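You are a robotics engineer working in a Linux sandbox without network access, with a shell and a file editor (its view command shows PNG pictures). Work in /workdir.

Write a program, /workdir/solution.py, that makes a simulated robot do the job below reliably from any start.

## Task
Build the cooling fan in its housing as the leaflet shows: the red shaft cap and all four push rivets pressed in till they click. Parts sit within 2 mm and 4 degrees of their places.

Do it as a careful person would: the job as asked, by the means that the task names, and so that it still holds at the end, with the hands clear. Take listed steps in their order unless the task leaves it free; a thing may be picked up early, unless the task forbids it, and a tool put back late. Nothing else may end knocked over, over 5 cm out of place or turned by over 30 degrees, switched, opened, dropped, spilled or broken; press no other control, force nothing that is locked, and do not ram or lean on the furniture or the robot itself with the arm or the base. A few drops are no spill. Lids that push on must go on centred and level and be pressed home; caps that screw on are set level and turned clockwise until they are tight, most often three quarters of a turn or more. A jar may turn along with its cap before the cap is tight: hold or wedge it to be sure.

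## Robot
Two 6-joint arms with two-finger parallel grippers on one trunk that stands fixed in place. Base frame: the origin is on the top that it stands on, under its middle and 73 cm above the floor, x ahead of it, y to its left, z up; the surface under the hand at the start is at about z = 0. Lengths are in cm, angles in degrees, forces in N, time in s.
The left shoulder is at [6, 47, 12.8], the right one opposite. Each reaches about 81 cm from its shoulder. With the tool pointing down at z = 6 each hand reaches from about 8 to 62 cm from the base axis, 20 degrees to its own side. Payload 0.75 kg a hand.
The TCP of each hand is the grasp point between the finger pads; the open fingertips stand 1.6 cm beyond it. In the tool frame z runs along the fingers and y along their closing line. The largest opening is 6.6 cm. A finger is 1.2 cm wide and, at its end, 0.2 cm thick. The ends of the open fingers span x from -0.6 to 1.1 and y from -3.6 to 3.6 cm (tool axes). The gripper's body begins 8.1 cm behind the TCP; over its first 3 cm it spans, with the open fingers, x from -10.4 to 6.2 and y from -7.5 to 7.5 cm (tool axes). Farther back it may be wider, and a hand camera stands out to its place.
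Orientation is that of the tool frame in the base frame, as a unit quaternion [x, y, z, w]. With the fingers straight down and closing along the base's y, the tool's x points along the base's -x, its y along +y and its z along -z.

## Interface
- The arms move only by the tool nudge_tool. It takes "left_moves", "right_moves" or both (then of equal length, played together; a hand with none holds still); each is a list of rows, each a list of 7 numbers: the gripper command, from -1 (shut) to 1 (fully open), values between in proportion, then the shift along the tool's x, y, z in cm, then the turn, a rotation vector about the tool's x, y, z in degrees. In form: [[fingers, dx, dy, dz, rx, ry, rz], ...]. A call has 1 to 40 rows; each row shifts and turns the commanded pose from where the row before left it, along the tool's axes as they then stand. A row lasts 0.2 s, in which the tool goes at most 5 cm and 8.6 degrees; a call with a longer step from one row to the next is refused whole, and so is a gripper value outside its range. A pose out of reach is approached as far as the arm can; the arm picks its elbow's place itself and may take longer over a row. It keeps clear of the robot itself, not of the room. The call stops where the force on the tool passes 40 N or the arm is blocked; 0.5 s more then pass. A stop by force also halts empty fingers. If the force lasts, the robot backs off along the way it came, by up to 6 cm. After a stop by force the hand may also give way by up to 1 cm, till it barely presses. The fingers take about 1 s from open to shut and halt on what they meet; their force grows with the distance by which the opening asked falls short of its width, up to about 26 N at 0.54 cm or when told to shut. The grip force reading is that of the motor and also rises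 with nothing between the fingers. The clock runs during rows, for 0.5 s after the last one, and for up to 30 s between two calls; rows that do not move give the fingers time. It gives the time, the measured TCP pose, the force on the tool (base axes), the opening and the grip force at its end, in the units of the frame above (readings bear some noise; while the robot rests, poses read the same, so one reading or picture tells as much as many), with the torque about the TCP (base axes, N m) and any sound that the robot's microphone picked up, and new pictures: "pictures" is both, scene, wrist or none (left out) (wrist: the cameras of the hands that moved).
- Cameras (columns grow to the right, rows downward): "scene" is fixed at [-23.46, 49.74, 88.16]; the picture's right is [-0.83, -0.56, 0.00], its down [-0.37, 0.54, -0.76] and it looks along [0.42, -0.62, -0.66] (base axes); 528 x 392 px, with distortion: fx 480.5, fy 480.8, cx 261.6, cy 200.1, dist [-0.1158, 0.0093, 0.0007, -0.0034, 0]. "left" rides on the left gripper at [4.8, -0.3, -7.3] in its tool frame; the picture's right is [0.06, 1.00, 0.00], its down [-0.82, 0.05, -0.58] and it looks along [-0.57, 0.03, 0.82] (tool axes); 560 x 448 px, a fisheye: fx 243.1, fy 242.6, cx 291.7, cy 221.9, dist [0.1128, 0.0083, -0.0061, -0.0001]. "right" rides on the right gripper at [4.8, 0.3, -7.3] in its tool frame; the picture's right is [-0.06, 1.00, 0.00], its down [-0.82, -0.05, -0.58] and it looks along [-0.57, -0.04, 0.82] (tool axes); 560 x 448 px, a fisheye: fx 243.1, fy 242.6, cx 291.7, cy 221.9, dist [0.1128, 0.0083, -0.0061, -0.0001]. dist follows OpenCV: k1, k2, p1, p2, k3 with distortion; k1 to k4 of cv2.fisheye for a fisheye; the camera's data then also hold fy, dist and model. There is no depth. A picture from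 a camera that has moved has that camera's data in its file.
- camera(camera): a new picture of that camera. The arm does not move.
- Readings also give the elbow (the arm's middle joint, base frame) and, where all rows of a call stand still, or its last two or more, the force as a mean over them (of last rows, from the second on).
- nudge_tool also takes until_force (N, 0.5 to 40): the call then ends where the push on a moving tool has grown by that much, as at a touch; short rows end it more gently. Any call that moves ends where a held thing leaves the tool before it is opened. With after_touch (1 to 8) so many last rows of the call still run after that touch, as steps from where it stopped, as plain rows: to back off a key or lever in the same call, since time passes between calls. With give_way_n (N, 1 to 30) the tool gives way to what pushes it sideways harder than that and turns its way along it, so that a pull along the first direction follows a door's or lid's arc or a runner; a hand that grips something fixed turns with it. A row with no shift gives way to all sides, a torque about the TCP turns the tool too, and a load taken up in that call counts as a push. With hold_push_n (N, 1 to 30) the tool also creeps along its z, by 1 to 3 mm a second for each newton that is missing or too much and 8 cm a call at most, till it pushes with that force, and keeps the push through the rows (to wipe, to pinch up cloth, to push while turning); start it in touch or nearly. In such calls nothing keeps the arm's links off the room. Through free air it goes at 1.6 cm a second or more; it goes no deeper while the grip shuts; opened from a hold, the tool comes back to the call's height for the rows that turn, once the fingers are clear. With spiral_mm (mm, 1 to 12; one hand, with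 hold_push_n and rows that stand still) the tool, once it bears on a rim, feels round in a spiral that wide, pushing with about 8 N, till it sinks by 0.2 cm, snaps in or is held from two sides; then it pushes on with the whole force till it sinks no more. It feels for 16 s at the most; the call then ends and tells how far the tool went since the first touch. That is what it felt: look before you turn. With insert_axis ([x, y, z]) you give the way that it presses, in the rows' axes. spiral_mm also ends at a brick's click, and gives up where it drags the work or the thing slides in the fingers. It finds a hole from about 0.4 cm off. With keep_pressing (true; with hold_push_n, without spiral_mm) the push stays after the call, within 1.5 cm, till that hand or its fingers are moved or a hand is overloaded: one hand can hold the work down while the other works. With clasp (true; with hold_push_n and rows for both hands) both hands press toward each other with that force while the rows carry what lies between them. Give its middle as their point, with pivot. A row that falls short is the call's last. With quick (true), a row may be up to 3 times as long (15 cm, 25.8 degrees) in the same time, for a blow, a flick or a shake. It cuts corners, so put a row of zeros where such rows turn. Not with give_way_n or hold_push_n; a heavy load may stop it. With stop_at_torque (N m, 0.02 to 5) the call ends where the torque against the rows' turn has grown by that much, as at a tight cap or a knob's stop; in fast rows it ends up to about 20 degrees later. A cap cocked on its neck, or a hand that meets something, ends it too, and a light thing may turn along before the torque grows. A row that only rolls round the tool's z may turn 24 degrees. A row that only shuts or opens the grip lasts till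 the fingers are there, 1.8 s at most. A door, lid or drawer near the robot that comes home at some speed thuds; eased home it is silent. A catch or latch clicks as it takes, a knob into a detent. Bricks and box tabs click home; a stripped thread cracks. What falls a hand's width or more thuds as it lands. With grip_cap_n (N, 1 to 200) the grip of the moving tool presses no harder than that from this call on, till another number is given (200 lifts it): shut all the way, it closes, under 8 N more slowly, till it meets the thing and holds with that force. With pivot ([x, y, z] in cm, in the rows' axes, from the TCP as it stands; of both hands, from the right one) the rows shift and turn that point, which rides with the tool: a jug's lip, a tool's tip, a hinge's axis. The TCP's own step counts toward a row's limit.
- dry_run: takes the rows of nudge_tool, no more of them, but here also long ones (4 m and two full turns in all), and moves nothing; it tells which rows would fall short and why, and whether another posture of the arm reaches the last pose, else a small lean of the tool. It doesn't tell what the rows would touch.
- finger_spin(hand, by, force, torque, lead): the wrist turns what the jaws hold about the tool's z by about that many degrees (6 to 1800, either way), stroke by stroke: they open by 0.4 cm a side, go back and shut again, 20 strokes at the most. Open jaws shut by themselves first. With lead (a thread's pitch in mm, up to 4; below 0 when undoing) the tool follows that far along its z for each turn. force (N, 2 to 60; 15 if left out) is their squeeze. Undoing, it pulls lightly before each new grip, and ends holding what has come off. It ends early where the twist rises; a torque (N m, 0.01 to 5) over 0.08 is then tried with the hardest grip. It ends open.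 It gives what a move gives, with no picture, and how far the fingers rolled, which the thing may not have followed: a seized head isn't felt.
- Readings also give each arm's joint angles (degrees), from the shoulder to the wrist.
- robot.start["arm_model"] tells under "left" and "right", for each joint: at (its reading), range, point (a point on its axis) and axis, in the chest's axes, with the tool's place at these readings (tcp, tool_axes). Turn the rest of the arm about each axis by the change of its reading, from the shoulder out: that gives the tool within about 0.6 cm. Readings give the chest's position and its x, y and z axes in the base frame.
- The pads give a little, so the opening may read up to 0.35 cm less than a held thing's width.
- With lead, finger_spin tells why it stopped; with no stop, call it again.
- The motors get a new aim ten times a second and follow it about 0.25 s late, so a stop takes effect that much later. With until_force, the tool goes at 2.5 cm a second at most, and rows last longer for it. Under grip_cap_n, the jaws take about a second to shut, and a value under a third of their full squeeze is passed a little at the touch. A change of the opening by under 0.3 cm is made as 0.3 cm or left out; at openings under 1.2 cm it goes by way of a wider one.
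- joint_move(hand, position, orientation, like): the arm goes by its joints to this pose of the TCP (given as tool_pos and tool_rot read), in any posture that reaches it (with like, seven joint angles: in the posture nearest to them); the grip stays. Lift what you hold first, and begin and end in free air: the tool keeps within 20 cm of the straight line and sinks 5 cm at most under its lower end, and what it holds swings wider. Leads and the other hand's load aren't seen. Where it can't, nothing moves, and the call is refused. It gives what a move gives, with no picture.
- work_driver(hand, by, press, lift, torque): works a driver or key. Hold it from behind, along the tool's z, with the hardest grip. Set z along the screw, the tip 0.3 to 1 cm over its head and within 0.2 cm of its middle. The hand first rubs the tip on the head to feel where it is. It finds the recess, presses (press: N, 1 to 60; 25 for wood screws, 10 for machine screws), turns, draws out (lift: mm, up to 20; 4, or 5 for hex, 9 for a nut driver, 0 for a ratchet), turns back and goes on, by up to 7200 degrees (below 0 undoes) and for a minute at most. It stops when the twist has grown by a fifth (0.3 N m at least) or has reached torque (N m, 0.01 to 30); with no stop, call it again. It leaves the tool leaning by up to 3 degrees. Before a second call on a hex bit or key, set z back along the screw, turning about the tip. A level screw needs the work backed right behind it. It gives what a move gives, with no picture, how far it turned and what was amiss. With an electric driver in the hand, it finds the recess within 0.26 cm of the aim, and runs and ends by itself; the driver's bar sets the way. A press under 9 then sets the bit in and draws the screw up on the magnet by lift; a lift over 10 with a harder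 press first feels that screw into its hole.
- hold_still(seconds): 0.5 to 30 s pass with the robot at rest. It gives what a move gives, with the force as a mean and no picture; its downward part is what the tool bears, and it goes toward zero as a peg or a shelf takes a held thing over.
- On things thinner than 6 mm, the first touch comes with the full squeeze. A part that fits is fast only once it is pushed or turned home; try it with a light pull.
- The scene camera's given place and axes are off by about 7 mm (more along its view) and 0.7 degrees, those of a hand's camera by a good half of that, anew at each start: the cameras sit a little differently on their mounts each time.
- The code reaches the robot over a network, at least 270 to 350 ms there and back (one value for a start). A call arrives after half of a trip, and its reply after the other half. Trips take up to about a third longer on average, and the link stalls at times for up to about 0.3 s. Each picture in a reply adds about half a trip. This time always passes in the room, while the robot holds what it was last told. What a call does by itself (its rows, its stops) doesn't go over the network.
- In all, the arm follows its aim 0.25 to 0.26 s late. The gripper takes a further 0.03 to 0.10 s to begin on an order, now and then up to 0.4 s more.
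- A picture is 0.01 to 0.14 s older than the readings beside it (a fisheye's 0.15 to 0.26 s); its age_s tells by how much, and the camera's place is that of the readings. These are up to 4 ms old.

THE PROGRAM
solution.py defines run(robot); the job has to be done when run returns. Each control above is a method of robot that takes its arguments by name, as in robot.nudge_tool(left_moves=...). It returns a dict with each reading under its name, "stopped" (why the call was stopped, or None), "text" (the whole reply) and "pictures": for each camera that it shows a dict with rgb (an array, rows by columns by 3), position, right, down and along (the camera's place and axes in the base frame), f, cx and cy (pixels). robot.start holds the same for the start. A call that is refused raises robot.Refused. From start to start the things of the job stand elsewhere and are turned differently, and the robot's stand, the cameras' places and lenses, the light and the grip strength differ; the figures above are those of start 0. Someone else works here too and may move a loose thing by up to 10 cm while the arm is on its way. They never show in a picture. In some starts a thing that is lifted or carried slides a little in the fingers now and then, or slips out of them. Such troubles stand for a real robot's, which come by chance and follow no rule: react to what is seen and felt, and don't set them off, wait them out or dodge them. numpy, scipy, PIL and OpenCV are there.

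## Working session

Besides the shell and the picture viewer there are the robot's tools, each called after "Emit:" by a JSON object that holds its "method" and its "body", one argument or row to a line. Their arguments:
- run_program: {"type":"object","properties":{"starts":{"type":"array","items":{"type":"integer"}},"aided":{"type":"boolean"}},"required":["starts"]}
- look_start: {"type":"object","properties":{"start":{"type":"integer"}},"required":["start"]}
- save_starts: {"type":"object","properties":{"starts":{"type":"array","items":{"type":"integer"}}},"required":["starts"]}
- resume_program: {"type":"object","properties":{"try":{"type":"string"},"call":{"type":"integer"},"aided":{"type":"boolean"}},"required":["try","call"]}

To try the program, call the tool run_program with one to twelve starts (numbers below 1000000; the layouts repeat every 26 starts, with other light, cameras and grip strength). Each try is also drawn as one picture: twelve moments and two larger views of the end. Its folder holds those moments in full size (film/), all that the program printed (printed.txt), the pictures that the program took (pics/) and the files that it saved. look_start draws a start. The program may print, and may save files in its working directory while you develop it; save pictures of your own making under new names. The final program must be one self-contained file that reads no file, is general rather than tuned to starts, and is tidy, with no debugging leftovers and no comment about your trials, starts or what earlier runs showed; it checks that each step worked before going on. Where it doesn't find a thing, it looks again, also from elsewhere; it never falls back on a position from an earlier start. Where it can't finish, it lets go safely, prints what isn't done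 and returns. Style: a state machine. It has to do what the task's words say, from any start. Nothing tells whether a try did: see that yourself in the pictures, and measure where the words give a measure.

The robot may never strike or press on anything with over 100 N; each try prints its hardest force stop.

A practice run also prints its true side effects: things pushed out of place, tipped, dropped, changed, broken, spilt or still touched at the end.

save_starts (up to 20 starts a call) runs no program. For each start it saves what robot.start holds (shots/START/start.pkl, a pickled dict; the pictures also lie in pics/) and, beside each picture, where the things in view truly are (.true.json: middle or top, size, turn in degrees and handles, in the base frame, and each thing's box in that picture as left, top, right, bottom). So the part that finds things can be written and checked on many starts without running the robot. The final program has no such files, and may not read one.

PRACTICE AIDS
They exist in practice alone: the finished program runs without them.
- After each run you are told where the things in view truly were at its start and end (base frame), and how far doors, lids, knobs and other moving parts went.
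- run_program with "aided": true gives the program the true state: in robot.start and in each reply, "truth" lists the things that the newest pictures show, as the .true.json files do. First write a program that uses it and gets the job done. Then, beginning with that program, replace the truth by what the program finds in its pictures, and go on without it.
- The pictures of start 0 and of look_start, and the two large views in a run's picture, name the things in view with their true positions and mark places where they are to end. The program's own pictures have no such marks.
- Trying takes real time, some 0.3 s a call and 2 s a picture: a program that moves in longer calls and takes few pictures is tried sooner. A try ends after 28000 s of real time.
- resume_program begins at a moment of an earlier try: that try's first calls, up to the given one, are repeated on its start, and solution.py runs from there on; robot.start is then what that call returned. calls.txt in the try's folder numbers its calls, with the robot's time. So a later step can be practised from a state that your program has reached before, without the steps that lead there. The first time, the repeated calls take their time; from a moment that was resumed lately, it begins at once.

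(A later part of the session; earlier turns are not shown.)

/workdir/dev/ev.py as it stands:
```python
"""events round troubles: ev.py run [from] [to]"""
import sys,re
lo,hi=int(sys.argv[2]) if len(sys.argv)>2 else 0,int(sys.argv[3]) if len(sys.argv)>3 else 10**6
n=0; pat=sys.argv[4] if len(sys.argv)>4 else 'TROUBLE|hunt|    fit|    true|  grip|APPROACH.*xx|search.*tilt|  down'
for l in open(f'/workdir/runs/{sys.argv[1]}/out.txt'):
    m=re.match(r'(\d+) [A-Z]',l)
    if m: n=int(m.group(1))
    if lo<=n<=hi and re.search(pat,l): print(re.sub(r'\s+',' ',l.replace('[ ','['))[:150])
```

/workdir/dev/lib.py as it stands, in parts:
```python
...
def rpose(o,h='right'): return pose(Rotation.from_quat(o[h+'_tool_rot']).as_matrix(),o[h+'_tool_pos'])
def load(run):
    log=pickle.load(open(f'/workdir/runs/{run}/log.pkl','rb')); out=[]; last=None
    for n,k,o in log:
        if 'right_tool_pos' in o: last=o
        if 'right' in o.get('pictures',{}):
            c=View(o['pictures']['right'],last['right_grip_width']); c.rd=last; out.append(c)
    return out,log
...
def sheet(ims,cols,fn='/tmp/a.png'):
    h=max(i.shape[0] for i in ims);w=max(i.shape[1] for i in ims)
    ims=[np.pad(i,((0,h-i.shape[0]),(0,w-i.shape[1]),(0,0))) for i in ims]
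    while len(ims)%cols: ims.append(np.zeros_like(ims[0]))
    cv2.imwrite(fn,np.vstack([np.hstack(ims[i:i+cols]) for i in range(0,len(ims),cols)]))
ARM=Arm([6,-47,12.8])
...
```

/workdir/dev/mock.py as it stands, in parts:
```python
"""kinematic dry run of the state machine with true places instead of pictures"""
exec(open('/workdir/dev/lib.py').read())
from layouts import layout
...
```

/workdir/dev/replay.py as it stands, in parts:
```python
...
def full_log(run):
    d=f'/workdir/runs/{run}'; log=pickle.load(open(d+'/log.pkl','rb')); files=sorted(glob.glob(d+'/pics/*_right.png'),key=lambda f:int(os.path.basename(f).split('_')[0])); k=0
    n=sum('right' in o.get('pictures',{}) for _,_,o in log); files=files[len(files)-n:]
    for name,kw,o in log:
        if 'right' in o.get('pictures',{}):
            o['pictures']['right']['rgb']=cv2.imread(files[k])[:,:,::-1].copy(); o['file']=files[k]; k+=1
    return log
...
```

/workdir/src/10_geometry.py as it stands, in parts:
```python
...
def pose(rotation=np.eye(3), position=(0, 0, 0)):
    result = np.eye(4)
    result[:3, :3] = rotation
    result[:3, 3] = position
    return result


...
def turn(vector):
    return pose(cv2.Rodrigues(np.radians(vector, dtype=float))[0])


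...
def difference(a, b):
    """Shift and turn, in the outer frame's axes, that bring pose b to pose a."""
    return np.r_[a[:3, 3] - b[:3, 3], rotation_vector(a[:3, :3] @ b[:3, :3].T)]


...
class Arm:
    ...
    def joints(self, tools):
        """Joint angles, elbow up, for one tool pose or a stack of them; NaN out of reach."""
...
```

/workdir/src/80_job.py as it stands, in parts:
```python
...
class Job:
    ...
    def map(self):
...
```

```bash
cd /workdir; python dev/summ.py 024 | grep -v dry_run | cut -c1-260; for s in 6 85; do grep -n "T fan housing" runs/024_start$s/out.txt | head -8; done
```

```text
024_start6 END 408 cpu 31 The fan is built. {'SEEK': 1} snap 3,6,9,3,6 a_cap 0.96 a_gua 0.89 a_riv 0.17 a_rot 0.89 c_cap 0.93 c_gua 0.82 c_hea 0.43 c_hub 0.90 fan 0.63 fanN 16.00 held 0.46
     heard s s s s s
024_start73 END 407 cpu 21 The fan is built. {} snap 9,12,9,6,6 a_cap 0.93 a_gua 0.89 a_riv 0.77 a_rot 0.83 c_cap 1.00 c_gua 0.88 c_hea 0.71 c_hub 0.93 fan 0.70 fanN 17.00 held 0.64
     heard s s s s s
024_start85 END 456 cpu 26 The fan is built. {'SURVEY': 2, 'CALIBRATE': 2} snap 6,15,9,9,6 a_cap 0.83 a_gua 0.89 a_riv 0.79 a_rot 0.89 c_cap 1.00 c_gua 0.85 c_hea 0.75 c_hub 0.95 fan 0.77 fanN 20.00 held 0.64
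     heard s s s s s
024_start88 END 383 cpu 21 The fan is built. {'ALIGN': 8} snap 9,6,9,6,6 a_cap 0.95 a_gua 0.87 a_riv 0.84 a_rot 0.88 c_cap 0.98 c_gua 0.80 c_hea 0.67 c_hub 0.80 fan 0.65 fanN 10.00 held 0.60
     heard s s s s s
024_start90 END 412 cpu 97 The fan is built. {'SEEK': 1, 'ALIGN': 8} snap 9,12,6,6,6 a_cap 1.00 a_gua 0.11 a_riv 0.76 a_rot 0.89 c_cap 1.00 c_gua 0.80 c_hea 0.67 c_hub 0.90 fan 0.72 fanN 10.00 held 0.58
     heard s s s s s
024_start93 END 634 cpu 95 The fan is built. {'SEEK': 3, 'ALIGN': 11} snap 9,12,6,15,6 a_cap 1.00 a_gua 0.92 a_riv 0.35 a_rot 0.92 c_cap 1.00 c_gua 0.89 c_hea 0.15 c_hub 0.95 fan 0.69 fanN 22.00 held 0.54
     heard s s s s s
024_start94 END 585 cpu 59 The fan is built. {'SURVEY': 2, 'SEEK': 2} snap 6,9,12,12,6 a_cap 0.84 a_gua 0.91 a_riv 0.39 a_rot 0.88 c_cap 1.00 c_gua 0.84 c_hea 0.81 c_hub 0.90 fan 0.59 fanN 11.00 held 0.58
     heard s SEEK:thud s s s s
024_start96 END 502 cpu 61 The fan is built. {'SEEK': 1, 'ALIGN': 8, 'PUSH_HOME': 1, 'RECOVER': 2} snap 9,9,6,9,12 a_cap 0.93 a_gua 0.97 a_riv 0.62 a_rot 0.89 c_cap 1.00 c_gua 0.93 c_hea 0.70 c_hub 0.85 fan 0.68 fanN 5.00 held 0.38
     heard s s s s PUSH_HOME:snap
       !! TROUBLE 83 stopped in row 7 (right hand): the held thing left the tool; the comma | width 0.0 | ['stopped in row 7 (right hand): the held ']
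       !! TROUBLE 357 the push rivet is not seen in the fingers | width 1.19 | []
2:   T fan housing 37.0 -10.9 2.1 92.0 0 [0.0, 4.2]
183:   T fan housing 36.8 -11.1 2.1 93.0 0 [0.0, 4.2]
241:   T fan housing 36.9 -11.5 2.1 93.0 0 [0.0, 4.2]
350:   T fan housing 36.1 -11.8 3.5 100.0 10 [0.0, 7.0]
361:   T fan housing 36.1 -11.8 3.5 102.0 12 [0.0, 7.0]
372:   T fan housing 36.7 -14.2 2.1 115.0 0 [0.0, 4.2]
2:   T fan housing 30.0 -7.2 2.1 -99.0 0 [0.0, 4.2]
17:   T fan housing 36.3 -10.8 2.1 -98.0 0 [0.0, 4.2]
197:   T fan housing 36.1 -11.1 2.1 -97.0 0 [0.0, 4.2]
256:   T fan housing 35.8 -10.8 2.1 -96.0 0 [0.0, 4.2]
317:   T fan housing 35.9 -10.9 2.1 -99.0 0 [0.0, 4.2]
378:   T fan housing 35.6 -11.0 2.1 -98.0 0 [0.0, 4.2]
```

```bash
cd /workdir && sed -n 318,380p runs/024_start6/out.txt | sed 's/  */ /g' | cut -c1-130
```

```text
372 APPROACH push rivet t=664
 go 375 [ 39. 31. 99. -46. 85. 137.] cost 0.00/0.00 miss [0.21 0.27 0.09]
375 GRASP push rivet t=675
 settled 3 [ 0.05 0.07 -0.04] [ 0.24 -0.1 0.12]
 settled 3 [ 0.04 0.08 -0.03] [ 0.23 0.38 -0.09]
 grip 384 1.17 27.6
 T push rivet 43.3 -36.1 3.6 -156.0 88 [2.8, 4.4]
385 CARRY push rivet t=688
 go 387 [30. 20. 98. 36. 82. 60.] cost 0.32/0.32 miss [-0.13 0.03 -0.08]
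 T push rivet 31.5 -16.9 7.4 -51.0 1 [6.4, 8.5]
387 ALIGN push rivet t=695
 held 388 ['20 0.87'] [ 0.34 -0.04 0.25 -0. -0. -0. ] w 1.17
 fit_fan 388 106 0.83 [ 0.06 0.06 -0.11 0.02 -0.02 0.03]
 settled 2 [ 0.01 0.02 -0.08] [-0.6 0.33 -0.19]
 held 391 ['19 0.83'] [-0. 0. -0. -0. -0. -0.] w 1.17
 fit_fan 391 122 0.81 [ 0.03 0.03 -0.09 0.1 0. -0.06]
 settled 5 [-0.06 0. -0. ] [ 0.13 0.12 -0.01]
 T push rivet 32.0 -17.1 5.5 -51.0 2 [4.4, 6.6]
396 INSERT push rivet t=706
 lower 397 1.10 [-0.07 -0.04 1.11] [0.5, 0.2, 2.5]
 lower 398 0.80 [-0. -0.02 0.88] [-1.5, -2.3, 0.9]
 lower 399 0.50 [-0.04 0. 0.48] [1.0, -0.3, 1.8]
 lower 400 0.20 [-0.05 0.01 0.21] [-4.0, -2.3, 1.9]
 lower 401 -0.10 [-0.07 0. 0.09] [0.1, -0.4, 5.0]
 T push rivet 32.0 -17.1 4.1 -51.0 2 [3.0, 5.2]
401 PRESS push rivet t=713
 bear 3 [-0.06 -0.03 0.06] [0.1, 2.2, 10.1]
 HEARD 403 PRESS snap
 bear 6 [-0.05 -0.08 -0.05] [-1.1, 4.6, 13.1] heard: snap
 T push rivet 32.0 -17.2 4.0 -50.0 0 [2.9, 5.0]
403 RELEASE push rivet t=716
 opened 404 [-0.07 -0.32 -0.24] [-0.74 -0.03 0.5 ] [-2.2, 1.9, 10.9]
 T fan housing 36.1 -11.8 3.5 100.0 10 [0.0, 7.0]
 T fan rotor 36.1 -11.8 3.7 -60.0 10 [1.1, 6.2]
 T finger guard 36.3 -11.3 6.2 -170.0 10 [3.5, 8.9]
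 T shaft cap 36.2 -11.5 5.4 166.0 10 [4.7, 6.1]
 T push rivet 42.3 -15.7 5.8 158.0 10 [4.7, 7.0]
 T push rivet 40.4 -5.5 4.1 139.0 10 [2.9, 5.3]
 T push rivet 32.0 -17.4 6.6 -43.0 9 [5.4, 7.8]
 T push rivet 30.1 -7.3 4.9 -37.0 10 [3.7, 6.1]
405 CHECK push rivet t=719
 fit_fan 406 29 0.17 [ 0.03 0.05 0.06 0.06 -0.1 0.65]
 search 406 head_edges 10 0.43 at [ 32.72 -17.36 4.09] d [-0.39 0.12 0.04 -0. -0.03 -0. ]
 T fan housing 36.1 -11.8 3.5 102.0 12 [0.0, 7.0]
 T fan rotor 36.1 -11.8 3.7 -58.0 12 [1.0, 6.4]
 T finger guard 36.1 -11.2 6.2 -169.0 12 [3.5, 8.9]
 T shaft cap 36.1 -11.4 5.4 168.0 12 [4.6, 6.1]
 T push rivet 42.3 -15.4 6.3 160.0 12 [5.1, 7.5]
 T push rivet 40.2 -5.3 4.1 141.0 12 [2.9, 5.3]
 T push rivet 32.0 -17.5 6.6 -42.0 11 [5.4, 7.8]
 T push rivet 29.9 -7.4 4.4 -35.0 12 [3.1, 5.6]
406 CHOOSE t=720
406 FINISH t=720
 go 408 [10. 4. 83. 2. 95. 1.] cost 0.00/0.00 miss [ 0.01 0.03 -0.36]
 T fan housing 36.7 -14.2 2.1 115.0 0 [0.0, 4.2]
 T fan rotor 36.7 -14.2 2.2 -46.0 0 [1.0, 3.4]
 T finger guard 36.7 -14.2 4.9 -155.0 0 [3.5, 6.2]
 T shaft cap 36.7 -14.2 4.0 -179.0 0 [3.5, 4.6]
 T push rivet 43.7 -16.8 4.0 172.0 0 [2.9, 5.0]
 T push rivet 39.3 -7.2 4.0 154.0 0 [2.9, 5.0]
 T push rivet 34.1 -21.2 4.0 -29.0 0 [2.9, 5.0]
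 T push rivet 29.7 -11.6 4.0 -22.0 0 [2.9, 5.0]
END 408 cpu 31
```

```bash
cd /workdir && cat > /tmp/v.py <<'E'
exec(open('/workdir/dev/lib.py').read())
run=sys.argv[1]; L=full_log(run); ims=[]
box=[int(v) for v in os.environ.get('BOX','140,60,440,300').split(',')]; sc=float(os.environ.get('SC',2))
for n in map(int,sys.argv[2:]):
    im=L[n][2]['pictures']['right']['rgb'][box[1]:box[3],box[0]:box[2],::-1]
    im=cv2.resize((255*(im/255.)**.7).astype(np.uint8),None,fx=sc,fy=sc,interpolation=cv2.INTER_CUBIC); cv2.putText(im,str(n),(3,14),0,.5,(0,255,255),1); ims.append(im)
sheet(ims,min(3,len(ims)),'/workdir/pics/a.png')
E
python /tmp/v.py 024_start6 391 406; python - <<'E'
import pickle
L=pickle.load(open('/workdir/runs/024_start6/log.pkl','rb'))
for i in range(401,409):
    n,k,o=L[i]; print(i,n,o.get('right_tool_pos'),o.get('right_ft_force'),o.get('right_grip_width'),o.get('right_grasp_force'),o.get('heard'))
E
```

```text
401 nudge_tool [33.4, -18.12, 6.44] [0.1, -0.4, 5.0] 1.17 28.0 None
402 nudge_tool [33.39, -18.14, 6.42] [0.1, 2.2, 10.1] 1.17 27.9 None
403 nudge_tool [33.35, -18.15, 6.32] [-1.1, 4.6, 13.1] 1.2 27.9 snap
404 nudge_tool [33.28, -18.45, 6.08] [-2.2, 1.9, 10.9] 1.89 0.1 None
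405 nudge_tool [33.19, -18.69, 8.57] [0.4, -0.5, -8.0] 1.92 1.1 None
406 nudge_tool [33.17, -18.67, 8.66] [0.4, 0.1, -7.0] 1.92 0.4 None
407 dry_run None None None None None
408 nudge_tool [42.67, -39.79, 23.47] [1.1, -0.2, -0.2] 1.89 0.0 None
```

View /workdir/pics/a.png

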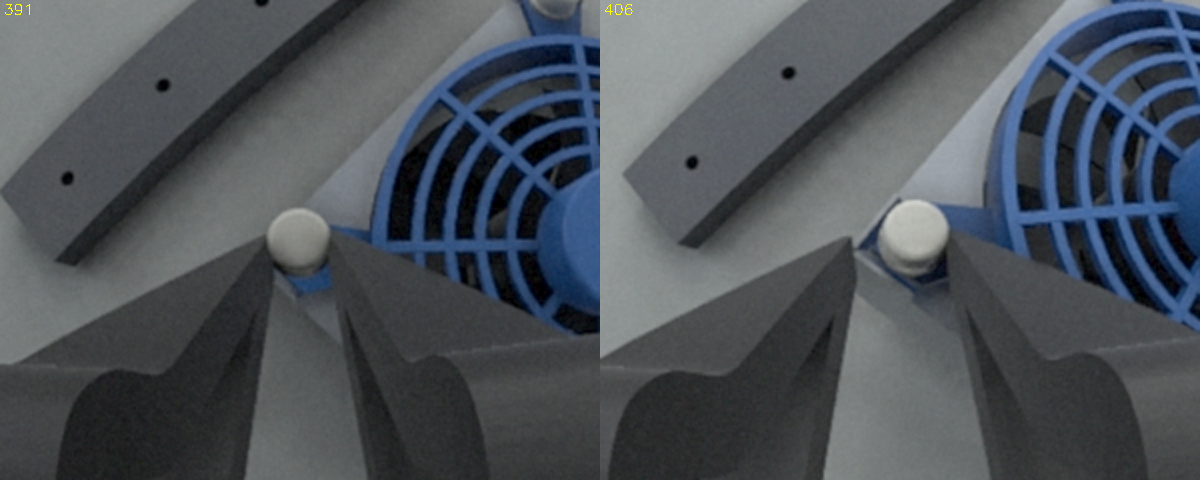

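```bash
cd /workdir && grep -n "thud" runs/024_start94/out.txt; python dev/ev.py 024_start94 150 400 '^\d+ [A-Z]|TROUBLE|hunt|  fit |  true|  go|search|grip|HEARD|T push|T fan h|fan T|found|slide' | cut -c1-130 | grep -v CHOOSE | head -60
```

```text
193:  HEARD 287 SEEK thud
150 APPROACH finger guard t=297 
 go 152 [17. -5. 128. 5. 58. 47.] cost 0.03/0.03 miss [-0.03 0.32 0.28] 
152 GRASP finger guard t=299 
 grip 162 3.17 31.4 
164 CARRY finger guard t=315 
 go 166 [48. 33. 65. 5. 85. 89.] cost -0.66/-0.66 miss [0.04 -0.15 -0.11] 
166 ALIGN finger guard t=321 
180 INSERT finger guard t=340 
185 RELEASE finger guard t=347 
187 CHECK finger guard t=350 
 search 188 guard_edges 203 0.84 at [36.54 -6.17 3.5 ] d [-0.02 0.03 -0.05 0.41 -0.39 -0.01] 
188 APPROACH push rivet t=351 
 go 192 [ 74. 8. 114. 5. 58. -127.] cost 2.98/2.98 miss [0.07 0.28 0.49] 
 search 193 rivet_edges 44 0.70 at [16.59 -12.55 0.76] tilt 90 d [-0.03 0.04 0.13] flat 
193 APPROACH push rivet t=366 
 go 195 [ 74. 8. 114. 5. 58. -128.] cost 2.33/2.33 miss [-0.03 0.19 0.31] 
195 GRASP push rivet t=369 
 grip 203 0.73 30.8 
 T push rivet 14.5 -11.1 4.3 33.0 89 [3.6, 5.1] 
204 SET_DOWN push rivet t=381 
 go 206 [ 52. 11. 114. 5. 56. -136.] cost 0.44/0.44 miss [-0.03 0.08 -0.21] 
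 T push rivet 27.5 -15.9 3.8 37.0 87 [3.0, 4.6] 
211 APPROACH push rivet t=392 
 go 214 [52. 11. 112. 5. 59. -61.] cost 0.23/0.23 miss [-0.26 -0.12 -0.11] 
 search 215 rivet_edges 29 0.48 at [27.8 -17.4 0.56] tilt 90 d [-1.08 0.15 -0.01] flat 
 T push rivet 28.4 -16.9 3.0 -36.0 86 [2.2, 3.8] 
215 SEEK push rivet t=400 
 hunt 237 lead [-7.61 -11.8 ] cpu 12 
 fit 172 0.72 [-11.67 -2.66 0.69] tilt 90 
 fit 125 0.52 [-1.34 -6.62 4.2 ] tilt 37 
 true [-11.78 -3.32 0.7 ] 90 [-6.67 -11.45 3.1 ] 86 [-8.11 -13.01 10.8 ] 86 [-8.66 -15.1 10.8 ] 86 [-4.3 -12.8 11.2] 86 [-4.4 -12.
 T push rivet 32.2 -20.6 11.0 -64.0 87 [10.2, 11.9] 
237 APPROACH push rivet t=458 
 go 240 [58. 18. 102. 19. 59. -43.] cost 1.50/1.50 miss [0.09 -0.11 -0.05] 
 search 241 rivet_edges 54 0.77 at [24.83 -9.32 0.8 ] tilt 90 d [0.02 -0.01 0.11] flat 
 T push rivet 24.5 -8.2 3.2 -52.0 80 [2.2, 4.2] 
241 APPROACH push rivet t=477 
 go 243 [58. 18. 102. 19. 59. -43.] cost 1.18/1.18 miss [0.05 -0.12 -0.17] 
243 GRASP push rivet t=479 
 grip 254 1.99 31.1 
 T push rivet 22.2 -9.1 0.7 1.0 90 [-0.3, 1.6] 
 T push rivet 24.0 -7.8 3.5 -59.0 83 [2.5, 4.4] 
255 SET_DOWN push rivet t=500 
 go 257 [55. -1. 131. -3. 42. 67.] cost 0.65/0.65 miss [-0.23 -0.16 -0.2 ] 
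 T push rivet 24.6 -20.9 3.8 -150.0 79 [2.8, 4.8] 
262 APPROACH push rivet t=514 
 go 265 [52. 4. 122. 4. 56. 59.] cost 0.09/0.09 miss [-0.12 -0.29 -0.09] 
 search 266 rivet_edges 27 0.39 at [26.21 -21.62 0.76] tilt 90 d [0.66 -0.81 0. ] flat 
 T push rivet 24.2 -21.8 3.1 -161.0 87 [2.3, 3.9] 
266 SEEK push rivet t=519 
 HEARD 287 SEEK thud 
 hunt 289 lead [-10.6 -14.77] cpu 14 
 fit 213 0.84 [-12.63 -2.93 0.68] tilt 90 
 fit 151 0.72 [-21.59 -25.21 0.72] tilt 90 
 true [-21.59 -24.7 0.7 ] 90 [-12.69 -3.6 0.7 ] 90 [-11.58 -15.73 10.7 ] 87 [-13.02 -17.4 10.7 ] 87 [-23.95 -14.34 0.7 ] 90 [-3.13
 T push rivet 25.6 -11.4 0.7 -155.0 90 [-0.1, 1.4] 
289 APPROACH push rivet t=576 
 go 292 [59. 21. 97. 14. 69. 58.] cost 1.99/1.99 miss [-0.01 -0.16 -0.12] 
 search 293 rivet_edges 58 0.85 at [23.92 -9.61 0.75] tilt 90 d [-0.01 -0.03 0.07] flat 
293 APPROACH push rivet t=598 
```

```bash
cd /workdir && python /tmp/v.py 024_start94 193 215 266; python dev/ev.py 024_start94 195 211 . | cut -c1-130
```

```text
195 GRASP push rivet t=369 
 settled 2 [-0.08 -0.05 0.06] [0.08 0.15 -0.15] 
 settled 3 [-0.02 0.21 0.48] [0.92 -0.29 0.23] 
 grip 203 0.73 30.8 
 T push rivet 14.5 -11.1 4.3 33.0 89 [3.6, 5.1] 
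204 SET_DOWN push rivet t=381 
 go 206 [ 52. 11. 114. 5. 56. -136.] cost 0.44/0.44 miss [-0.03 0.08 -0.21] 
 lower 207 0.40 [0.14 -0.03 0.5 ] [1.1, 0.8, 1.1] 
 lower 208 0.10 [-0.1 -0.03 -0.02] [-0.7, -1.9, 1.4] 
 lower 209 -0.10 [-0.04 0. -0.09] [-0.5, -0.5, 2.6] 
 T push rivet 27.5 -15.9 3.8 37.0 87 [3.0, 4.6] 
211 CHOOSE push rivet t=392 
211 APPROACH push rivet t=392 
 go 214 [52. 11. 112. 5. 59. -61.] cost 0.23/0.23 miss [-0.26 -0.12 -0.11] 
 search 215 rivet_edges 29 0.48 at [27.8 -17.4 0.56] tilt 90 d [-1.08 0.15 -0.01] flat 
 T push rivet 28.4 -16.9 3.0 -36.0 86 [2.2, 3.8] 
```

View /workdir/pics/a.png

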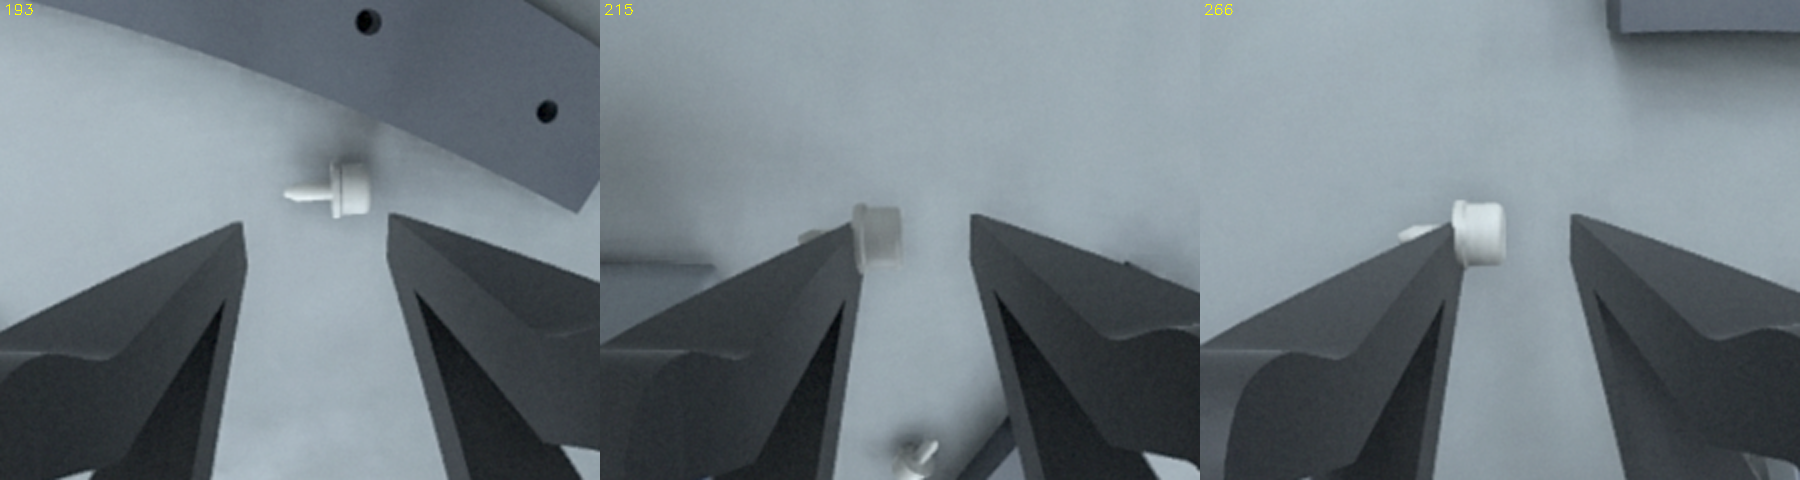

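```bash
cd /workdir && python - <<'E'
import glob,re,collections
C=collections.Counter()
for f in sorted(glob.glob('runs/01[6-9]*/out.txt')+glob.glob('runs/02*/out.txt')):
    cur=''
    for l in open(f):
        m=re.match(r'(\d+) ([A-Z_]+) (.*) t=',l)
        if m: cur=m.group(2)+' '+m.group(3)
        if l.startswith('  grip') and cur=='GRASP push rivet':
            w=float(l.split()[2]); C[round(w,1)]+=1
            if w>1.6 or w<1.0: print(f[5:-8],l.strip(),end=' | ')
print(); print(sorted(C.items()))
E
timeout 560 python dev/mock.py $(seq 0 25) | grep -v built | grep -o "^[0-9]* \|ri\[9[^ ]*\|ri\[[67][0-9][^ ]*\|SLIDE" | tr '\n' ' '
```

```text
016_start19 grip 352 1.97 33.0 | 016_start22 grip 173 0.0 22.0 | 016_start6 grip 314 0.81 28.1 | 018_start24 grip 356 2.01 33.3 | 019_start13 grip 984 0.3 33.3 | 019_start3 grip 530 0.0 21.9 | 019_start3 grip 908 1.98 30.8 | 019_start9 grip 525 1.97 33.3 | 019_start9 grip 1064 0.0 23.6 | 019_start9 grip 1231 0.0 24.2 | 019_start9 grip 1277 0.0 25.7 | 020_start9 grip 345 2.02 33.1 | 022_start68 grip 265 1.99 32.7 | 023_start6 grip 557 0.0 22.1 | 023_start6 grip 727 0.0 22.0 | 024_start94 grip 203 0.73 30.8 | 024_start94 grip 254 1.99 31.1 | 024_start94 grip 303 1.99 30.8 | 
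[(0.0, 7), (0.3, 1), (0.7, 1), (0.8, 1), (1.1, 13), (1.2, 292), (1.3, 38), (1.4, 39), (2.0, 8)]
0  1  2  3  4  5  6  ri[90,0.6,l20]1.8 7  8  9  10  11  12  13  14  15  16  ri[90,0.6,l10]3.0(0.32) 17  18  19  ri[90,0.6,l20]2.1 20  21  22  23  24  25  
```

```bash
cd /workdir && python dev/ev.py 024_start93 180 640 '^\d+ (INSERT|SEEK|SET|CHECK|PRESS|PUSH)|TROUBLE|hunt|  fit |  true|search.*head|search.*0\.[0-5]. at|HEARD|T fan h|lower.*-0.10 \[|opened' | cut -c1-130 | head -70
```

```text
193 SET_DOWN push rivet t=357 
 lower 198 -0.10 [-0. -0.09 0.13] [-1.0, -1.1, 9.1] 
234 INSERT push rivet t=424 
 lower 239 -0.10 [0.11 0.1 0.2 ] [0.8, 0.2, 7.3] 
239 PRESS push rivet t=430 
 HEARD 243 PRESS snap 
 opened 244 [0.09 -0.25 -0.15] [-0.36 0.04 -0.16] [0.3, 2.2, 17.2] 
 T fan housing 35.9 -4.8 2.1 -51.0 0 [0.0, 4.2] 
245 CHECK push rivet t=441 
 search 246 head_edges 20 0.83 at [36.36 3.18 4.27] d [0.02 0.05 0.21 -0.07 0.02 0. ] 
262 SET_DOWN push rivet t=464 
 lower 267 -0.10 [-0.03 0.07 0.15] [-0.4, 0.0, 4.2] 
298 INSERT push rivet t=527 
 lower 303 -0.10 [-0.06 0.05 0.18] [-1.0, 2.3, 6.7] 
303 PRESS push rivet t=533 
 HEARD 305 PRESS snap 
 opened 306 [0.03 0.07 0. ] [0.35 -0.14 -0.02] [1.5, 2.1, -0.2] 
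307 CHECK push rivet t=541 
 search 308 head_edges 18 0.75 at [43.11 -4.87 4.15] d [0.01 0.04 0.15 -0.03 0.07 0. ] 
327 SET_DOWN push rivet t=573 
 lower 332 -0.10 [1.17 0.34 0.17] [0.3, -2.0, 8.4] 
 search 338 rivet_edges 32 0.48 at [29.95 -13.47 0.76] tilt 90 d [-0.13 0.75 -0.01] flat 
338 SEEK push rivet t=589 
 hunt 361 lead [-5.54 -10.44] cpu 17 
 fit 275 0.75 [-4.49 -9.76 0.63] tilt 90 
 fit 93 0.74 [6.36 -1.38 4.94] tilt 111 
 fit 169 0.55 [0.95 -6.68 4.25] tilt 15 
 true [-4.69 -9.16 0.7 ] 90 
396 INSERT push rivet t=732 
413 INSERT push rivet t=762 
430 INSERT push rivet t=793 
 T fan housing 36.3 -4.6 2.1 -52.0 0 [0.0, 4.2] 
447 INSERT push rivet t=824 
 lower 452 -0.10 [1.21 -0.2 0.28] [0.1, -4.1, 7.9] 
 T fan housing 36.9 -4.4 2.1 -55.0 0 [0.0, 4.2] 
452 PRESS push rivet t=833 
 opened 459 [0.09 -0.11 -0.04] [0.13 0.45 -0.65] [2.5, -2.3, 29.5] 
460 CHECK push rivet t=848 
 search 461 head_edges 2 0.15 at [29.71 -2.14 4.01] d [0.29 0.45 0.02 -0. 0.05 -0. ] 
461 SEEK push rivet t=849 
 hunt 483 lead [-7.31 1.27] cpu 21 
 fit 324 0.88 [-7.08 0.04 4.57] tilt 89 
 fit 209 0.76 [1.16 7.31 4.57] tilt 7 fitted 
 fit 132 0.53 [2.03 4.43 5.1 ] tilt 133 
 fit 212 0.50 [-4.96 2.02 4.27] tilt 89 
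 true [1.41 7.3 4. ] 0 [7.3 -1.31 4. ] 0 [-6.5 0.41 4.5 ] 90 
504 SET_DOWN push rivet t=944 
 lower 509 -0.10 [0.06 0.07 0.13] [-0.5, 0.8, 4.4] 
534 INSERT push rivet t=994 
 lower 539 -0.10 [-0.06 0. 0.23] [6.5, 7.1, 0.3] 
539 PRESS push rivet t=1000 
 HEARD 544 PRESS snap 
 opened 545 [0.34 -0.29 -0.22] [-0.68 -0.63 -0.06] [-3.7, 1.5, 18.0] 
 T fan housing 37.3 -4.5 2.1 -54.0 0 [0.0, 4.2] 
546 CHECK push rivet t=1013 
 search 547 head_edges 21 0.88 at [29.74 -2.86 4.3 ] d [-0.03 -0.03 0.21 0.08 -0.01 0. ] 
 search 551 rivet_edges 24 0.35 at [41.36 -6.7 5.13] tilt 115 d [-0.42 -0.78 0.02] 
551 SEEK push rivet t=1025 
 hunt 576 lead [4.92 -1.61] cpu 26 
 fit 270 0.95 [7.29 -1.11 4.77] tilt 1 fitted 
 fit 224 0.87 [1.18 7.31 4.8 ] tilt 1 fitted 
 fit 194 0.58 [6.35 0.39 4.38] tilt 66 
 fit 131 0.49 [4.85 -1.97 0.59] tilt 90 
 true [1.3 7.3 4. ] 0 [7.4 -1.2 4. ] 0 [-7.3 1.2 4. ] 0 
 search 580 rivet_edges 23 0.37 at [44.18 -3.13 4.2 ] tilt 66 d [0.7 0.06 0. ] 
593 SET_DOWN push rivet t=1163 
 lower 598 -0.10 [0.04 0.09 0.03] [0.8, 1.1, 4.0] 
622 INSERT push rivet t=1217 
 lower 627 -0.10 [-0.07 0.06 0.19] [-2.1, -1.1, 6.4] 
627 PRESS push rivet t=1223 
```

```bash
cd /workdir && python dev/ev.py 024_start93 327 461 '^\d+ [A-Z]|  go|settled|held|fit_fan|T push|lower|bear|grip' | cut -c1-120 | head -90; python - <<'E'
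import pickle
L=pickle.load(open('/workdir/runs/024_start93/log.pkl','rb'))
print(pickle.load(open('/workdir/runs/024_start93/log.pkl','rb'))[0][2]['right_joint angles'])
for i in list(range(384,400)):
    n,k,o=L[i]; print(i,n,o.get('right_tool_pos'),o.get('right_joint angles'),o.get('right_ft_force'))
E
```

```text
327 SET_DOWN push rivet t=573 
 go 329 [50. 12. 116. 10. 43. -74.] cost 0.41/0.41 miss [0.27 -0.43 -0.83] 
 lower 330 0.40 [0.64 -0.22 0.13] [-2.4, -6.3, 7.1] 
 lower 331 0.10 [0.96 0.14 0.16] [-0.1, -3.9, 8.6] 
 lower 332 -0.10 [1.17 0.34 0.17] [0.3, -2.0, 8.4] 
 T push rivet 31.1 -13.9 0.7 25.0 90 [-0.3, 1.6] 
334 CHOOSE push rivet t=584 
334 APPROACH push rivet t=584 
 go 337 [54. 16. 107. -4. 56. -59.] cost 0.13/0.13 miss [-0.01 -0.59 -0.64] 
338 SEEK push rivet t=589 
361 CHOOSE push rivet t=649 
361 APPROACH push rivet t=649 
 go 364 [54. 14. 109. -6. 48. -74.] cost 1.00/1.00 miss [0.35 -0.2 -0.44] 
365 APPROACH push rivet t=673 
 go 367 [ 28. 24. 117. 66. 61. -137.] cost 0.00/0.00 miss [0.31 -0.17 -0.64] 
367 GRASP push rivet t=678 
 settled 6 [0.31 0.06 -0.31] [1.5 -3.54 0.96] 
 settled 3 [0.5 0.22 0.03] [1.81 -3.44 0.66] 
 grip 379 1.15 28.4 
 T push rivet 31.9 -13.4 3.4 29.0 89 [2.7, 4.2] 
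380 CARRY push rivet t=699 
 go 382 [ 75. 14. 110. -51. 38. -101.] cost 0.51/0.51 miss [-0.32 -0.28 -0.45] 
 T push rivet 28.4 -4.3 6.8 116.0 5 [5.7, 7.9] 
382 ALIGN push rivet t=707 
 held 383 ['13 0.54'] [-0.07 0.1 -0.05 0. 0. 0. ] w 1.18 
 fit_fan 383 190 0.77 [0. -0.1 -0.09 -0.16 0.06 -0.04] 
 settled 6 [0.43 -0.55 -0.48] [0.85 -3.12 -0.78] 
 held 390 ['13 0.54'] [0.01 -0.09 0.01 -0. -0. -0. ] w 1.18 
 fit_fan 390 192 0.79 [0.03 0. -0.07 -0.15 0.07 0.02] 
 settled 6 [0.87 -0.44 -0.05] [1.15 -3.76 -1.25] 
 T push rivet 29.6 -4.5 5.1 113.0 8 [4.0, 6.3] 
396 INSERT push rivet t=732 
 lower 397 1.10 [1.23 -0.39 1.45] [0.3, -4.9, 7.8] 
 lower 398 0.80 [1.23 -0.23 1.43] [0.2, -4.6, 9.1] 
 lower 399 1.90 [0.33 -0.67 1.44] [-0.4, -0.2, -3.5] 
 T push rivet 29.1 -4.7 5.1 113.0 12 [4.0, 6.3] 
399 ALIGN push rivet t=737 
 held 400 ['15 0.62'] [0.04 0.06 0.03 0. -0. 0. ] w 1.2 
 fit_fan 400 194 0.80 [0.05 0.02 -0.08 -0.17 0.08 0.02] 
 settled 6 [0.49 -0.51 -0.36] [0.66 -3.35 -0.75] 
 held 407 ['15 0.62'] [0. -0.04 0. -0. -0. -0. ] w 1.2 
 fit_fan 407 193 0.78 [-0. 0. -0.08 -0.17 0.04 -0.04] 
 settled 6 [0.98 -0.55 -0.07] [0.9 -3.96 -0.96] 
 T push rivet 29.7 -4.5 5.1 112.0 13 [3.9, 6.3] 
413 INSERT push rivet t=762 
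 lower 414 1.10 [1.28 -0.4 1.43] [-0.4, -5.1, 5.7] 
 lower 415 0.80 [1.22 -0.22 1.36] [-1.2, -5.6, 10.2] 
 lower 416 1.90 [0.46 -0.52 1.65] [-0.8, -1.4, -3.2] 
 T push rivet 29.3 -4.5 5.4 111.0 18 [4.2, 6.6] 
416 ALIGN push rivet t=768 
 held 417 ['16 0.67'] [0.05 0.04 0.04 0. -0. 0. ] w 1.2 
 fit_fan 417 189 0.77 [0.13 0.11 -0.08 -0.15 0.05 -0.68] 
 settled 6 [0.43 -0.43 -0.37] [0.9 -3.16 -0.68] 
 held 424 ['15 0.62'] [-0.01 -0.01 -0. 0. -0. 0. ] w 1.2 
 fit_fan 424 196 0.78 [0.01 -0. -0.09 -0.16 0.05 -0.03] 
 settled 6 [0.81 -0.5 -0.13] [1.02 -3.48 -1.15] 
 T push rivet 37.0 2.7 4.0 -97.0 0 [2.9, 5.0] 
 T push rivet 29.9 -4.2 5.1 110.0 21 [3.9, 6.3] 
430 INSERT push rivet t=793 
 lower 431 1.10 [1.08 -0.3 1.35] [-0.9, -6.2, 6.8] 
 lower 432 0.80 [1.08 -0.22 1.28] [-2.0, -5.8, 7.8] 
 lower 433 1.90 [0.46 -0.61 1.33] [-0.2, 0.4, -3.0] 
 T push rivet 37.3 2.8 4.0 -98.0 0 [2.9, 5.0] 
 T push rivet 43.7 -5.5 4.0 158.0 0 [2.9, 5.0] 
 T push rivet 29.6 -4.3 5.1 109.0 27 [3.9, 6.4] 
433 ALIGN push rivet t=799 
 held 434 ['22 0.92'] [0.08 -0.03 0.06 0. -0. 0. ] w 1.2 
 fit_fan 434 194 0.79 [0.28 0.1 -0.05 -0.18 0.05 -0.81] 
 settled 6 [0.36 -0.61 -0.49] [0.52 -3.08 -0.69] 
 held 441 ['19 0.79'] [-0. -0. -0. 0. -0. 0.] w 1.2 
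 fit_fan 441 188 0.77 [-0.02 -0.04 -0.07 -0.17 0.06 -0.07] 
 settled 6 [0.8 -0.63 -0.24] [0.67 -3.27 -0.96] 
 T push rivet 29.9 -4.2 5.1 108.0 27 [3.8, 6.3] 
447 INSERT push rivet t=824 
 lower 448 1.10 [1.08 -0.58 1.15] [-0.6, -6.8, 5.8] 
 lower 449 0.80 [0.83 -0.48 0.64] [-1.4, -3.2, 4.3] 
 lower 450 0.50 [0.87 -0.42 0.3 ] [-0.7, -4.7, 3.3] 
 lower 451 0.20 [1.08 -0.26 0.31] [0.6, -0.1, 5.8] 
 lower 452 -0.10 [1.21 -0.2 0.28] [0.1, -4.1, 7.9] 
 T push rivet 38.2 2.9 4.0 -101.0 0 [2.9, 5.0] 
 T push rivet 44.3 -5.7 4.0 156.0 0 [2.9, 5.0] 
 T push rivet 30.6 -3.6 4.6 113.0 68 [3.5, 5.7] 
452 PRESS push rivet t=833 
 bear 3 [1.06 -0.28 0.15] [-1.1, -3.8, 10.9] 
 bear 6 [0.97 -0.35 0.03] [0.1, -3.8, 12.7] 
 bear 9 [0.95 -0.39 -0.03] [0.6, -4.1, 17.3] 
 bear 12 [0.94 -0.42 -0.05] [2.5, -2.9, 20.3] 
 bear 15 [0.91 -0.41 -0.08] [4.1, 0.3, 22.9] 
 bear 19 [0.88 -0.41 -0.11] [2.8, -2.7, 27.6] 
 T push rivet 30.5 -3.8 4.6 114.0 85 [3.7, 5.5] 
[22.9, -21.5, 0.0, 96.2, 0.0, 106.2, 22.7]
384 nudge_tool [27.87, -4.43, 7.27] [74.3, 15.5, 0.0, 111.0, -54.7, 35.8, -97.6] [-2.4, -5.9, 0.2]
385 nudge_tool [28.15, -4.54, 7.29] [73.8, 15.5, 0.0, 110.6, -53.6, 36.0, -99.0] [-1.5, -3.9, 0.4]
386 nudge_tool [28.07, -4.57, 7.25] [73.8, 15.5, 0.0, 110.4, -52.7, 36.1, -99.9] [-1.6, -3.8, -1.2]
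387 nudge_tool [28.05, -4.75, 7.06] [73.8, 15.5, 0.0, 110.9, -53.1, 36.0, -99.3] [-1.4, -4.8, -1.0]
388 nudge_tool [28.16, -4.68, 7.15] [73.6, 15.5, 0.0, 110.8, -53.1, 35.8, -99.3] [-2.2, -5.8, -0.4]
389 nudge_tool [28.09, -4.67, 7.06] [73.6, 15.5, 0.0, 110.7, -52.6, 35.8, -99.8] [-1.7, -6.0, 0.0]
390 nudge_tool [28.1, -4.65, 7.08] [73.6, 15.5, 0.0, 110.7, -52.6, 35.8, -99.8] [-1.4, -4.2, 0.1]
391 nudge_tool [28.73, -4.66, 7.12] [73.1, 15.9, 0.0, 110.6, -54.3, 35.5, -98.6] [0.8, -2.7, 5.4]
392 nudge_tool [28.82, -4.74, 7.1] [72.9, 15.7, 0.0, 110.8, -54.5, 35.2, -98.7] [1.8, -1.2, 2.5]
393 nudge_tool [28.57, -4.71, 7.1] [73.3, 15.7, 0.0, 110.7, -54.2, 35.7, -98.7] [-0.6, -4.2, 3.5]
394 nudge_tool [28.72, -4.6, 7.09] [72.9, 15.9, 0.0, 110.4, -53.5, 35.3, -99.5] [0.4, -4.5, 3.9]
395 nudge_tool [28.57, -4.63, 7.1] [73.2, 15.8, 0.0, 110.5, -53.8, 35.6, -99.1] [0.5, -0.1, -0.6]
396 nudge_tool [28.55, -4.65, 7.1] [73.3, 15.8, 0.0, 110.7, -54.2, 35.7, -98.4] [-0.4, -3.5, 2.4]
397 nudge_tool [28.9, -4.6, 7.09] [72.9, 16.0, 0.0, 110.5, -54.7, 35.3, -98.2] [0.3, -4.9, 7.8]
398 nudge_tool [28.88, -4.46, 7.06] [73.0, 16.1, 0.0, 110.6, -55.7, 34.8, -97.5] [0.2, -4.6, 9.1]
399 nudge_tool [28.04, -4.87, 7.1] [73.7, 15.2, 0.0, 111.2, -53.1, 35.7, -99.4] [-0.4, -0.2, -3.5]
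```

```bash
cd /workdir && cat > /tmp/t.py <<'E'
exec(open('/workdir/dev/lib.py').read())
import re
# follow the commanded pose by the rows; compare with the measured one in free air before and after each release
for d in sorted(glob.glob('/workdir/runs/024_*')):
    L=pickle.load(open(d+'/log.pkl','rb')); txt=open(d+'/out.txt').read()
    aim=None; A={}
    for i,(n,k,o) in enumerate(L):
        if n=='joint_move' and k['hand']=='right': aim=pose(Rotation.from_quat(k['orientation']).as_matrix(),k['position'])
        if n=='nudge_tool' and aim is not None and 'refused' not in o:
            for r in k['right_moves']: aim=aim@pose(turn(r[4:])[:3,:3],r[1:4])
            if o['stopped']: aim=rpose(o)
        if aim is not None and 'right_tool_pos' in o: A[i]=(aim,rpose(o))
    for m in re.finditer(r'(\d+) RELEASE (push rivet|shaft cap)',txt):
        i=int(m.group(1)); a,p=A[i]; dq=ARM.joints(a)-ARM.joints(p); dd=difference(a,p)
        f0,f1=L[i][2]['right_ft_force'][2],L[i+1][2]['right_ft_force'][2]
        later=[ARM.joints(A[j][0])-ARM.joints(A[j][1]) for j in range(i+3,i+25) if j in A]
        print(d[-8:],i,m.group(2)[-3:],'lead %.2f cm %.1f deg'%(np.linalg.norm(dd[:3]),np.linalg.norm(dd[3:])),dq.round(1),'F %4.1f>%4.1f'%(f0,f1),'later',np.median(later,0).round(1) if later else '')
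E
python /tmp/t.py
```

```text
4_start6 136 cap lead 0.39 cm 0.3 deg [-0.  -0.3 -0.3 -0.1  0.3  0.3] F  8.6> 0.7 later [ 0.2 -1.2 -0.4 -0.2  0.4  0.2]
4_start6 226 vet lead 1.41 cm 1.9 deg [ 0.5  0.   1.1  1.8 -0.4  0.3] F 12.8>14.0 later [ 0.1 -0.9  0.1 -0.3 -0.   0.2]
4_start6 281 vet lead 2.20 cm 2.8 deg [-1.3  0.5  0.7 -2.7 -0.6  0. ] F 16.6>14.8 later [ 0.3 -0.9 -0.5 -0.2  0.3  0.4]
4_start6 343 vet lead 0.69 cm 1.2 deg [ 0.2  0.2  0.3  1.2 -0.   0.1] F 10.9> 8.7 later [-0.1 -1.1 -0.3 -0.1 -0.  -0.1]
4_start6 403 vet lead 1.36 cm 2.3 deg [-0.6  0.3  0.3 -2.4 -0.4  0.1] F 13.1>10.9 later [ 0.  -1.8 -0.8  0.   0.3 -0.1]
_start73 138 cap lead 0.42 cm 1.1 deg [-0.1  0.3  0.   0.3  0.7 -0. ] F  7.9>-1.2 later [ 0.1 -0.9 -0.7  0.   0.3  0. ]
_start73 227 vet lead 2.95 cm 4.1 deg [ 1.   1.3  1.2  2.   1.4 -0.2] F 16.4>15.2 later [ 0.  -0.3 -0.3 -0.1  0.2 -0. ]
_start73 280 vet lead 1.97 cm 2.8 deg [0.3 0.9 0.9 1.3 0.9 0.1] F 13.2> 0.8 later [-0.1  2.6 -6.8  1.1  6.5  3.1]
_start73 347 vet lead 1.65 cm 2.6 deg [-0.6  0.7  0.2 -2.7  0.1  0.3] F 14.1>10.6 later [ 0.  -0.7 -0.2 -0.1 -0.1  0. ]
_start73 402 vet lead 1.64 cm 2.2 deg [ 0.8  0.6  0.2  2.2 -0.7  0.2] F 16.5> 0.2 later [ 0.  -1.5 -0.8 -0.2  0.4 -0. ]
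_start85 166 cap lead 1.00 cm 1.2 deg [-0.7 -0.1  0.8 -1.  -0.4  0.2] F  8.5> 6.4 later [-0.1 -0.8  0.2 -0.1 -0.3  0.1]
_start85 277 vet lead 2.92 cm 4.1 deg [0.7 1.2 1.8 0.3 1.5 0.9] F 14.9>16.9 later [-0.1 -0.6 -0.  -0.  -0.1  0.1]
_start85 333 vet lead 2.08 cm 2.2 deg [ 1.1  1.   0.9  1.7 -0.   0.6] F 13.9>15.1 later [-0.  -0.4  0.2  0.1 -0.4 -0. ]
_start85 389 vet lead 2.07 cm 3.0 deg [-0.6  0.6  1.3 -2.7 -0.2  0.3] F 14.6>14.6 later [ 0.2 -0.8  0.2  0.2 -0.2  0.5]
_start85 451 vet lead 1.53 cm 2.6 deg [-0.5  0.2  0.9 -2.7 -0.8  0.4] F 14.4>14.8 later [-0.  -1.6 -0.4 -0.  -0.1  0.3]
_start88 142 cap lead 0.23 cm 0.4 deg [ 0.2  0.2 -0.2  0.1  0.4  0.1] F  6.8> 7.8 later [ 0.  -0.6 -1.   0.2  0.1 -0.1]
_start88 229 vet lead 1.39 cm 2.1 deg [-0.3  0.5  0.5 -1.9 -0.1  0. ] F 13.3>14.2 later [ 0.1 -0.8 -0.5  0.3  0.2 -0.2]
_start88 281 vet lead 2.41 cm 3.3 deg [-1.   1.   0.5 -2.9  0.4  0.1] F 17.6>16.4 later [ 0.1 -0.8 -0.5  0.1  0.3 -0. ]
_start88 344 vet lead 0.83 cm 1.8 deg [ 0.3  0.1 -0.2  1.6 -0.6 -0.3] F 12.2>10.7 later [-0.  -0.7 -0.2  0.2  0.4 -0.1]
_start88 378 vet lead 0.96 cm 2.1 deg [ 0.1  0.3  0.2  2.1 -0.  -0.3] F 15.6>11.0 later [-0.1 -1.3 -1.3  0.1  0.4 -0.2]
_start90 136 cap lead 0.93 cm 1.2 deg [-0.5  0.2  0.3 -0.9  0.3 -0.1] F  9.2> 9.5 later [-0.2 -0.3 -0.8  0.1  0.1 -0.2]
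_start90 233 vet lead 2.80 cm 4.1 deg [-0.7  1.5  0.9 -0.8  1.8 -0.6] F 15.1>14.2 later [-0.4 -0.7 -0.4  0.   0.2 -0.1]
_start90 289 vet lead 1.67 cm 2.4 deg [ 0.5  0.8  0.2  2.3 -0.  -0.1] F 13.4>11.7 later [-0.4 -0.1 -0.3  0.3  0.1 -0.4]
_start90 346 vet lead 1.64 cm 1.9 deg [-0.9  0.9 -0.6 -1.9 -0.1 -0. ] F 14.8>14.1 later [-0.5 -0.3 -0.6  0.1  0.2 -0.4]
_start90 407 vet lead 1.36 cm 2.5 deg [-0.1  0.9  0.1  2.4 -0.5 -0.5] F 14.4>12.9 later [-0.6 -0.9 -1.2  0.2 -0.2 -0.5]
_start93 136 cap lead 0.75 cm 0.5 deg [-0.4  0.8 -0.6 -0.6 -0.1 -0.4] F  7.3> 7.5 later [-0.1  0.4 -0.6  0.1 -0.7 -0.6]
_start93 243 vet lead 2.96 cm 4.0 deg [-0.4  2.   0.7 -1.6  1.2 -0.5] F 15.5>17.2 later [-0.2 -0.4 -0.6  0.4 -0.3 -1. ]
_start93 305 vet lead 1.71 cm 2.3 deg [-0.   1.2  0.3  2.  -0.6 -0.3] F 12.3>-0.2 later [-1.3  0.6 -4.3  3.1  5.  -2.4]
_start93 458 vet lead 3.43 cm 8.1 deg [ 0.2  2.6 -1.1 11.2  2.3 -8.8] F 27.6>29.5 later [-1.4  2.3 -6.8  2.6  5.5 -2.4]
_start93 544 vet lead 2.85 cm 3.4 deg [-1.8  0.9  0.4 -2.8 -0.7  0.2] F 18.8>18.0 later [ 0.1 -1.5 -0.3  0.2 -0.3  0.2]
_start93 629 vet lead 1.49 cm 2.3 deg [0.2 0.7 0.8 1.8 0.1 0.4] F 14.7> 0.3 later [ 0.2  0.8 -4.4  1.   3.6 -0.8]
_start94 143 cap lead 0.83 cm 1.1 deg [-0.3  0.1  0.6 -1.1 -0.3 -0.1] F  8.0> 6.3 later [-0.2 -0.3 -0.1 -0.1 -0.8 -0.4]
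_start94 348 vet lead 1.54 cm 1.9 deg [-0.4  0.6  1.1 -0.1  0.3 -1.1] F 10.2>12.3 later [-0.2 -0.2  0.8 -0.6 -1.1 -0.2]
_start94 437 vet lead 2.93 cm 3.4 deg [ 1.2  1.   1.7  2.9 -0.7  0.3] F 16.0>18.7 later [-0.2 -0.5  0.5 -0.5 -0.7 -0.8]
_start94 480 vet lead 2.44 cm 2.8 deg [ 0.4  1.   2.   0.7 -0.3  0.9] F 14.6>17.4 later [-0.3 -1.   0.1 -0.1 -1.1 -0.5]
_start94 580 vet lead 1.39 cm 1.4 deg [ 0.4  0.5  1.2  1.2 -1.5  0.5] F 12.5>12.1 later [-0.4 -1.4  0.3 -0.4 -1.  -0.3]
_start96 172 cap lead 0.51 cm 1.0 deg [ 0.2  0.4 -0.   0.2  0.4 -0.2] F 10.1> 7.0 later [ 0.1 -0.8 -0.3  0.1  0.2  0.2]
_start96 261 vet lead 1.82 cm 3.0 deg [ 0.4  0.9  0.7  1.   1.5 -0.6] F 12.1>13.1 later [-0.2 -0.4 -0.7 -0.1  0.5  0. ]
_start96 317 vet lead 1.48 cm 2.6 deg [-0.4  0.8 -0.1 -2.5  0.6  0.2] F 15.0>12.8 later [-0.2 -0.4 -0.5  0.   0.4 -0.2]
_start96 396 vet lead 2.10 cm 2.9 deg [0.8 0.9 0.5 2.8 0.2 0.2] F 15.2>14.9 later [-0.1 -0.5 -0.5  0.1 -0.  -0.2]
_start96 477 vet lead 3.33 cm 5.0 deg [-1.   1.5  1.6 -4.7 -0.8  0. ] F 29.7>27.7 later [ 0.2 -0.6  0.1 -0.1 -0.1  0.2]
```

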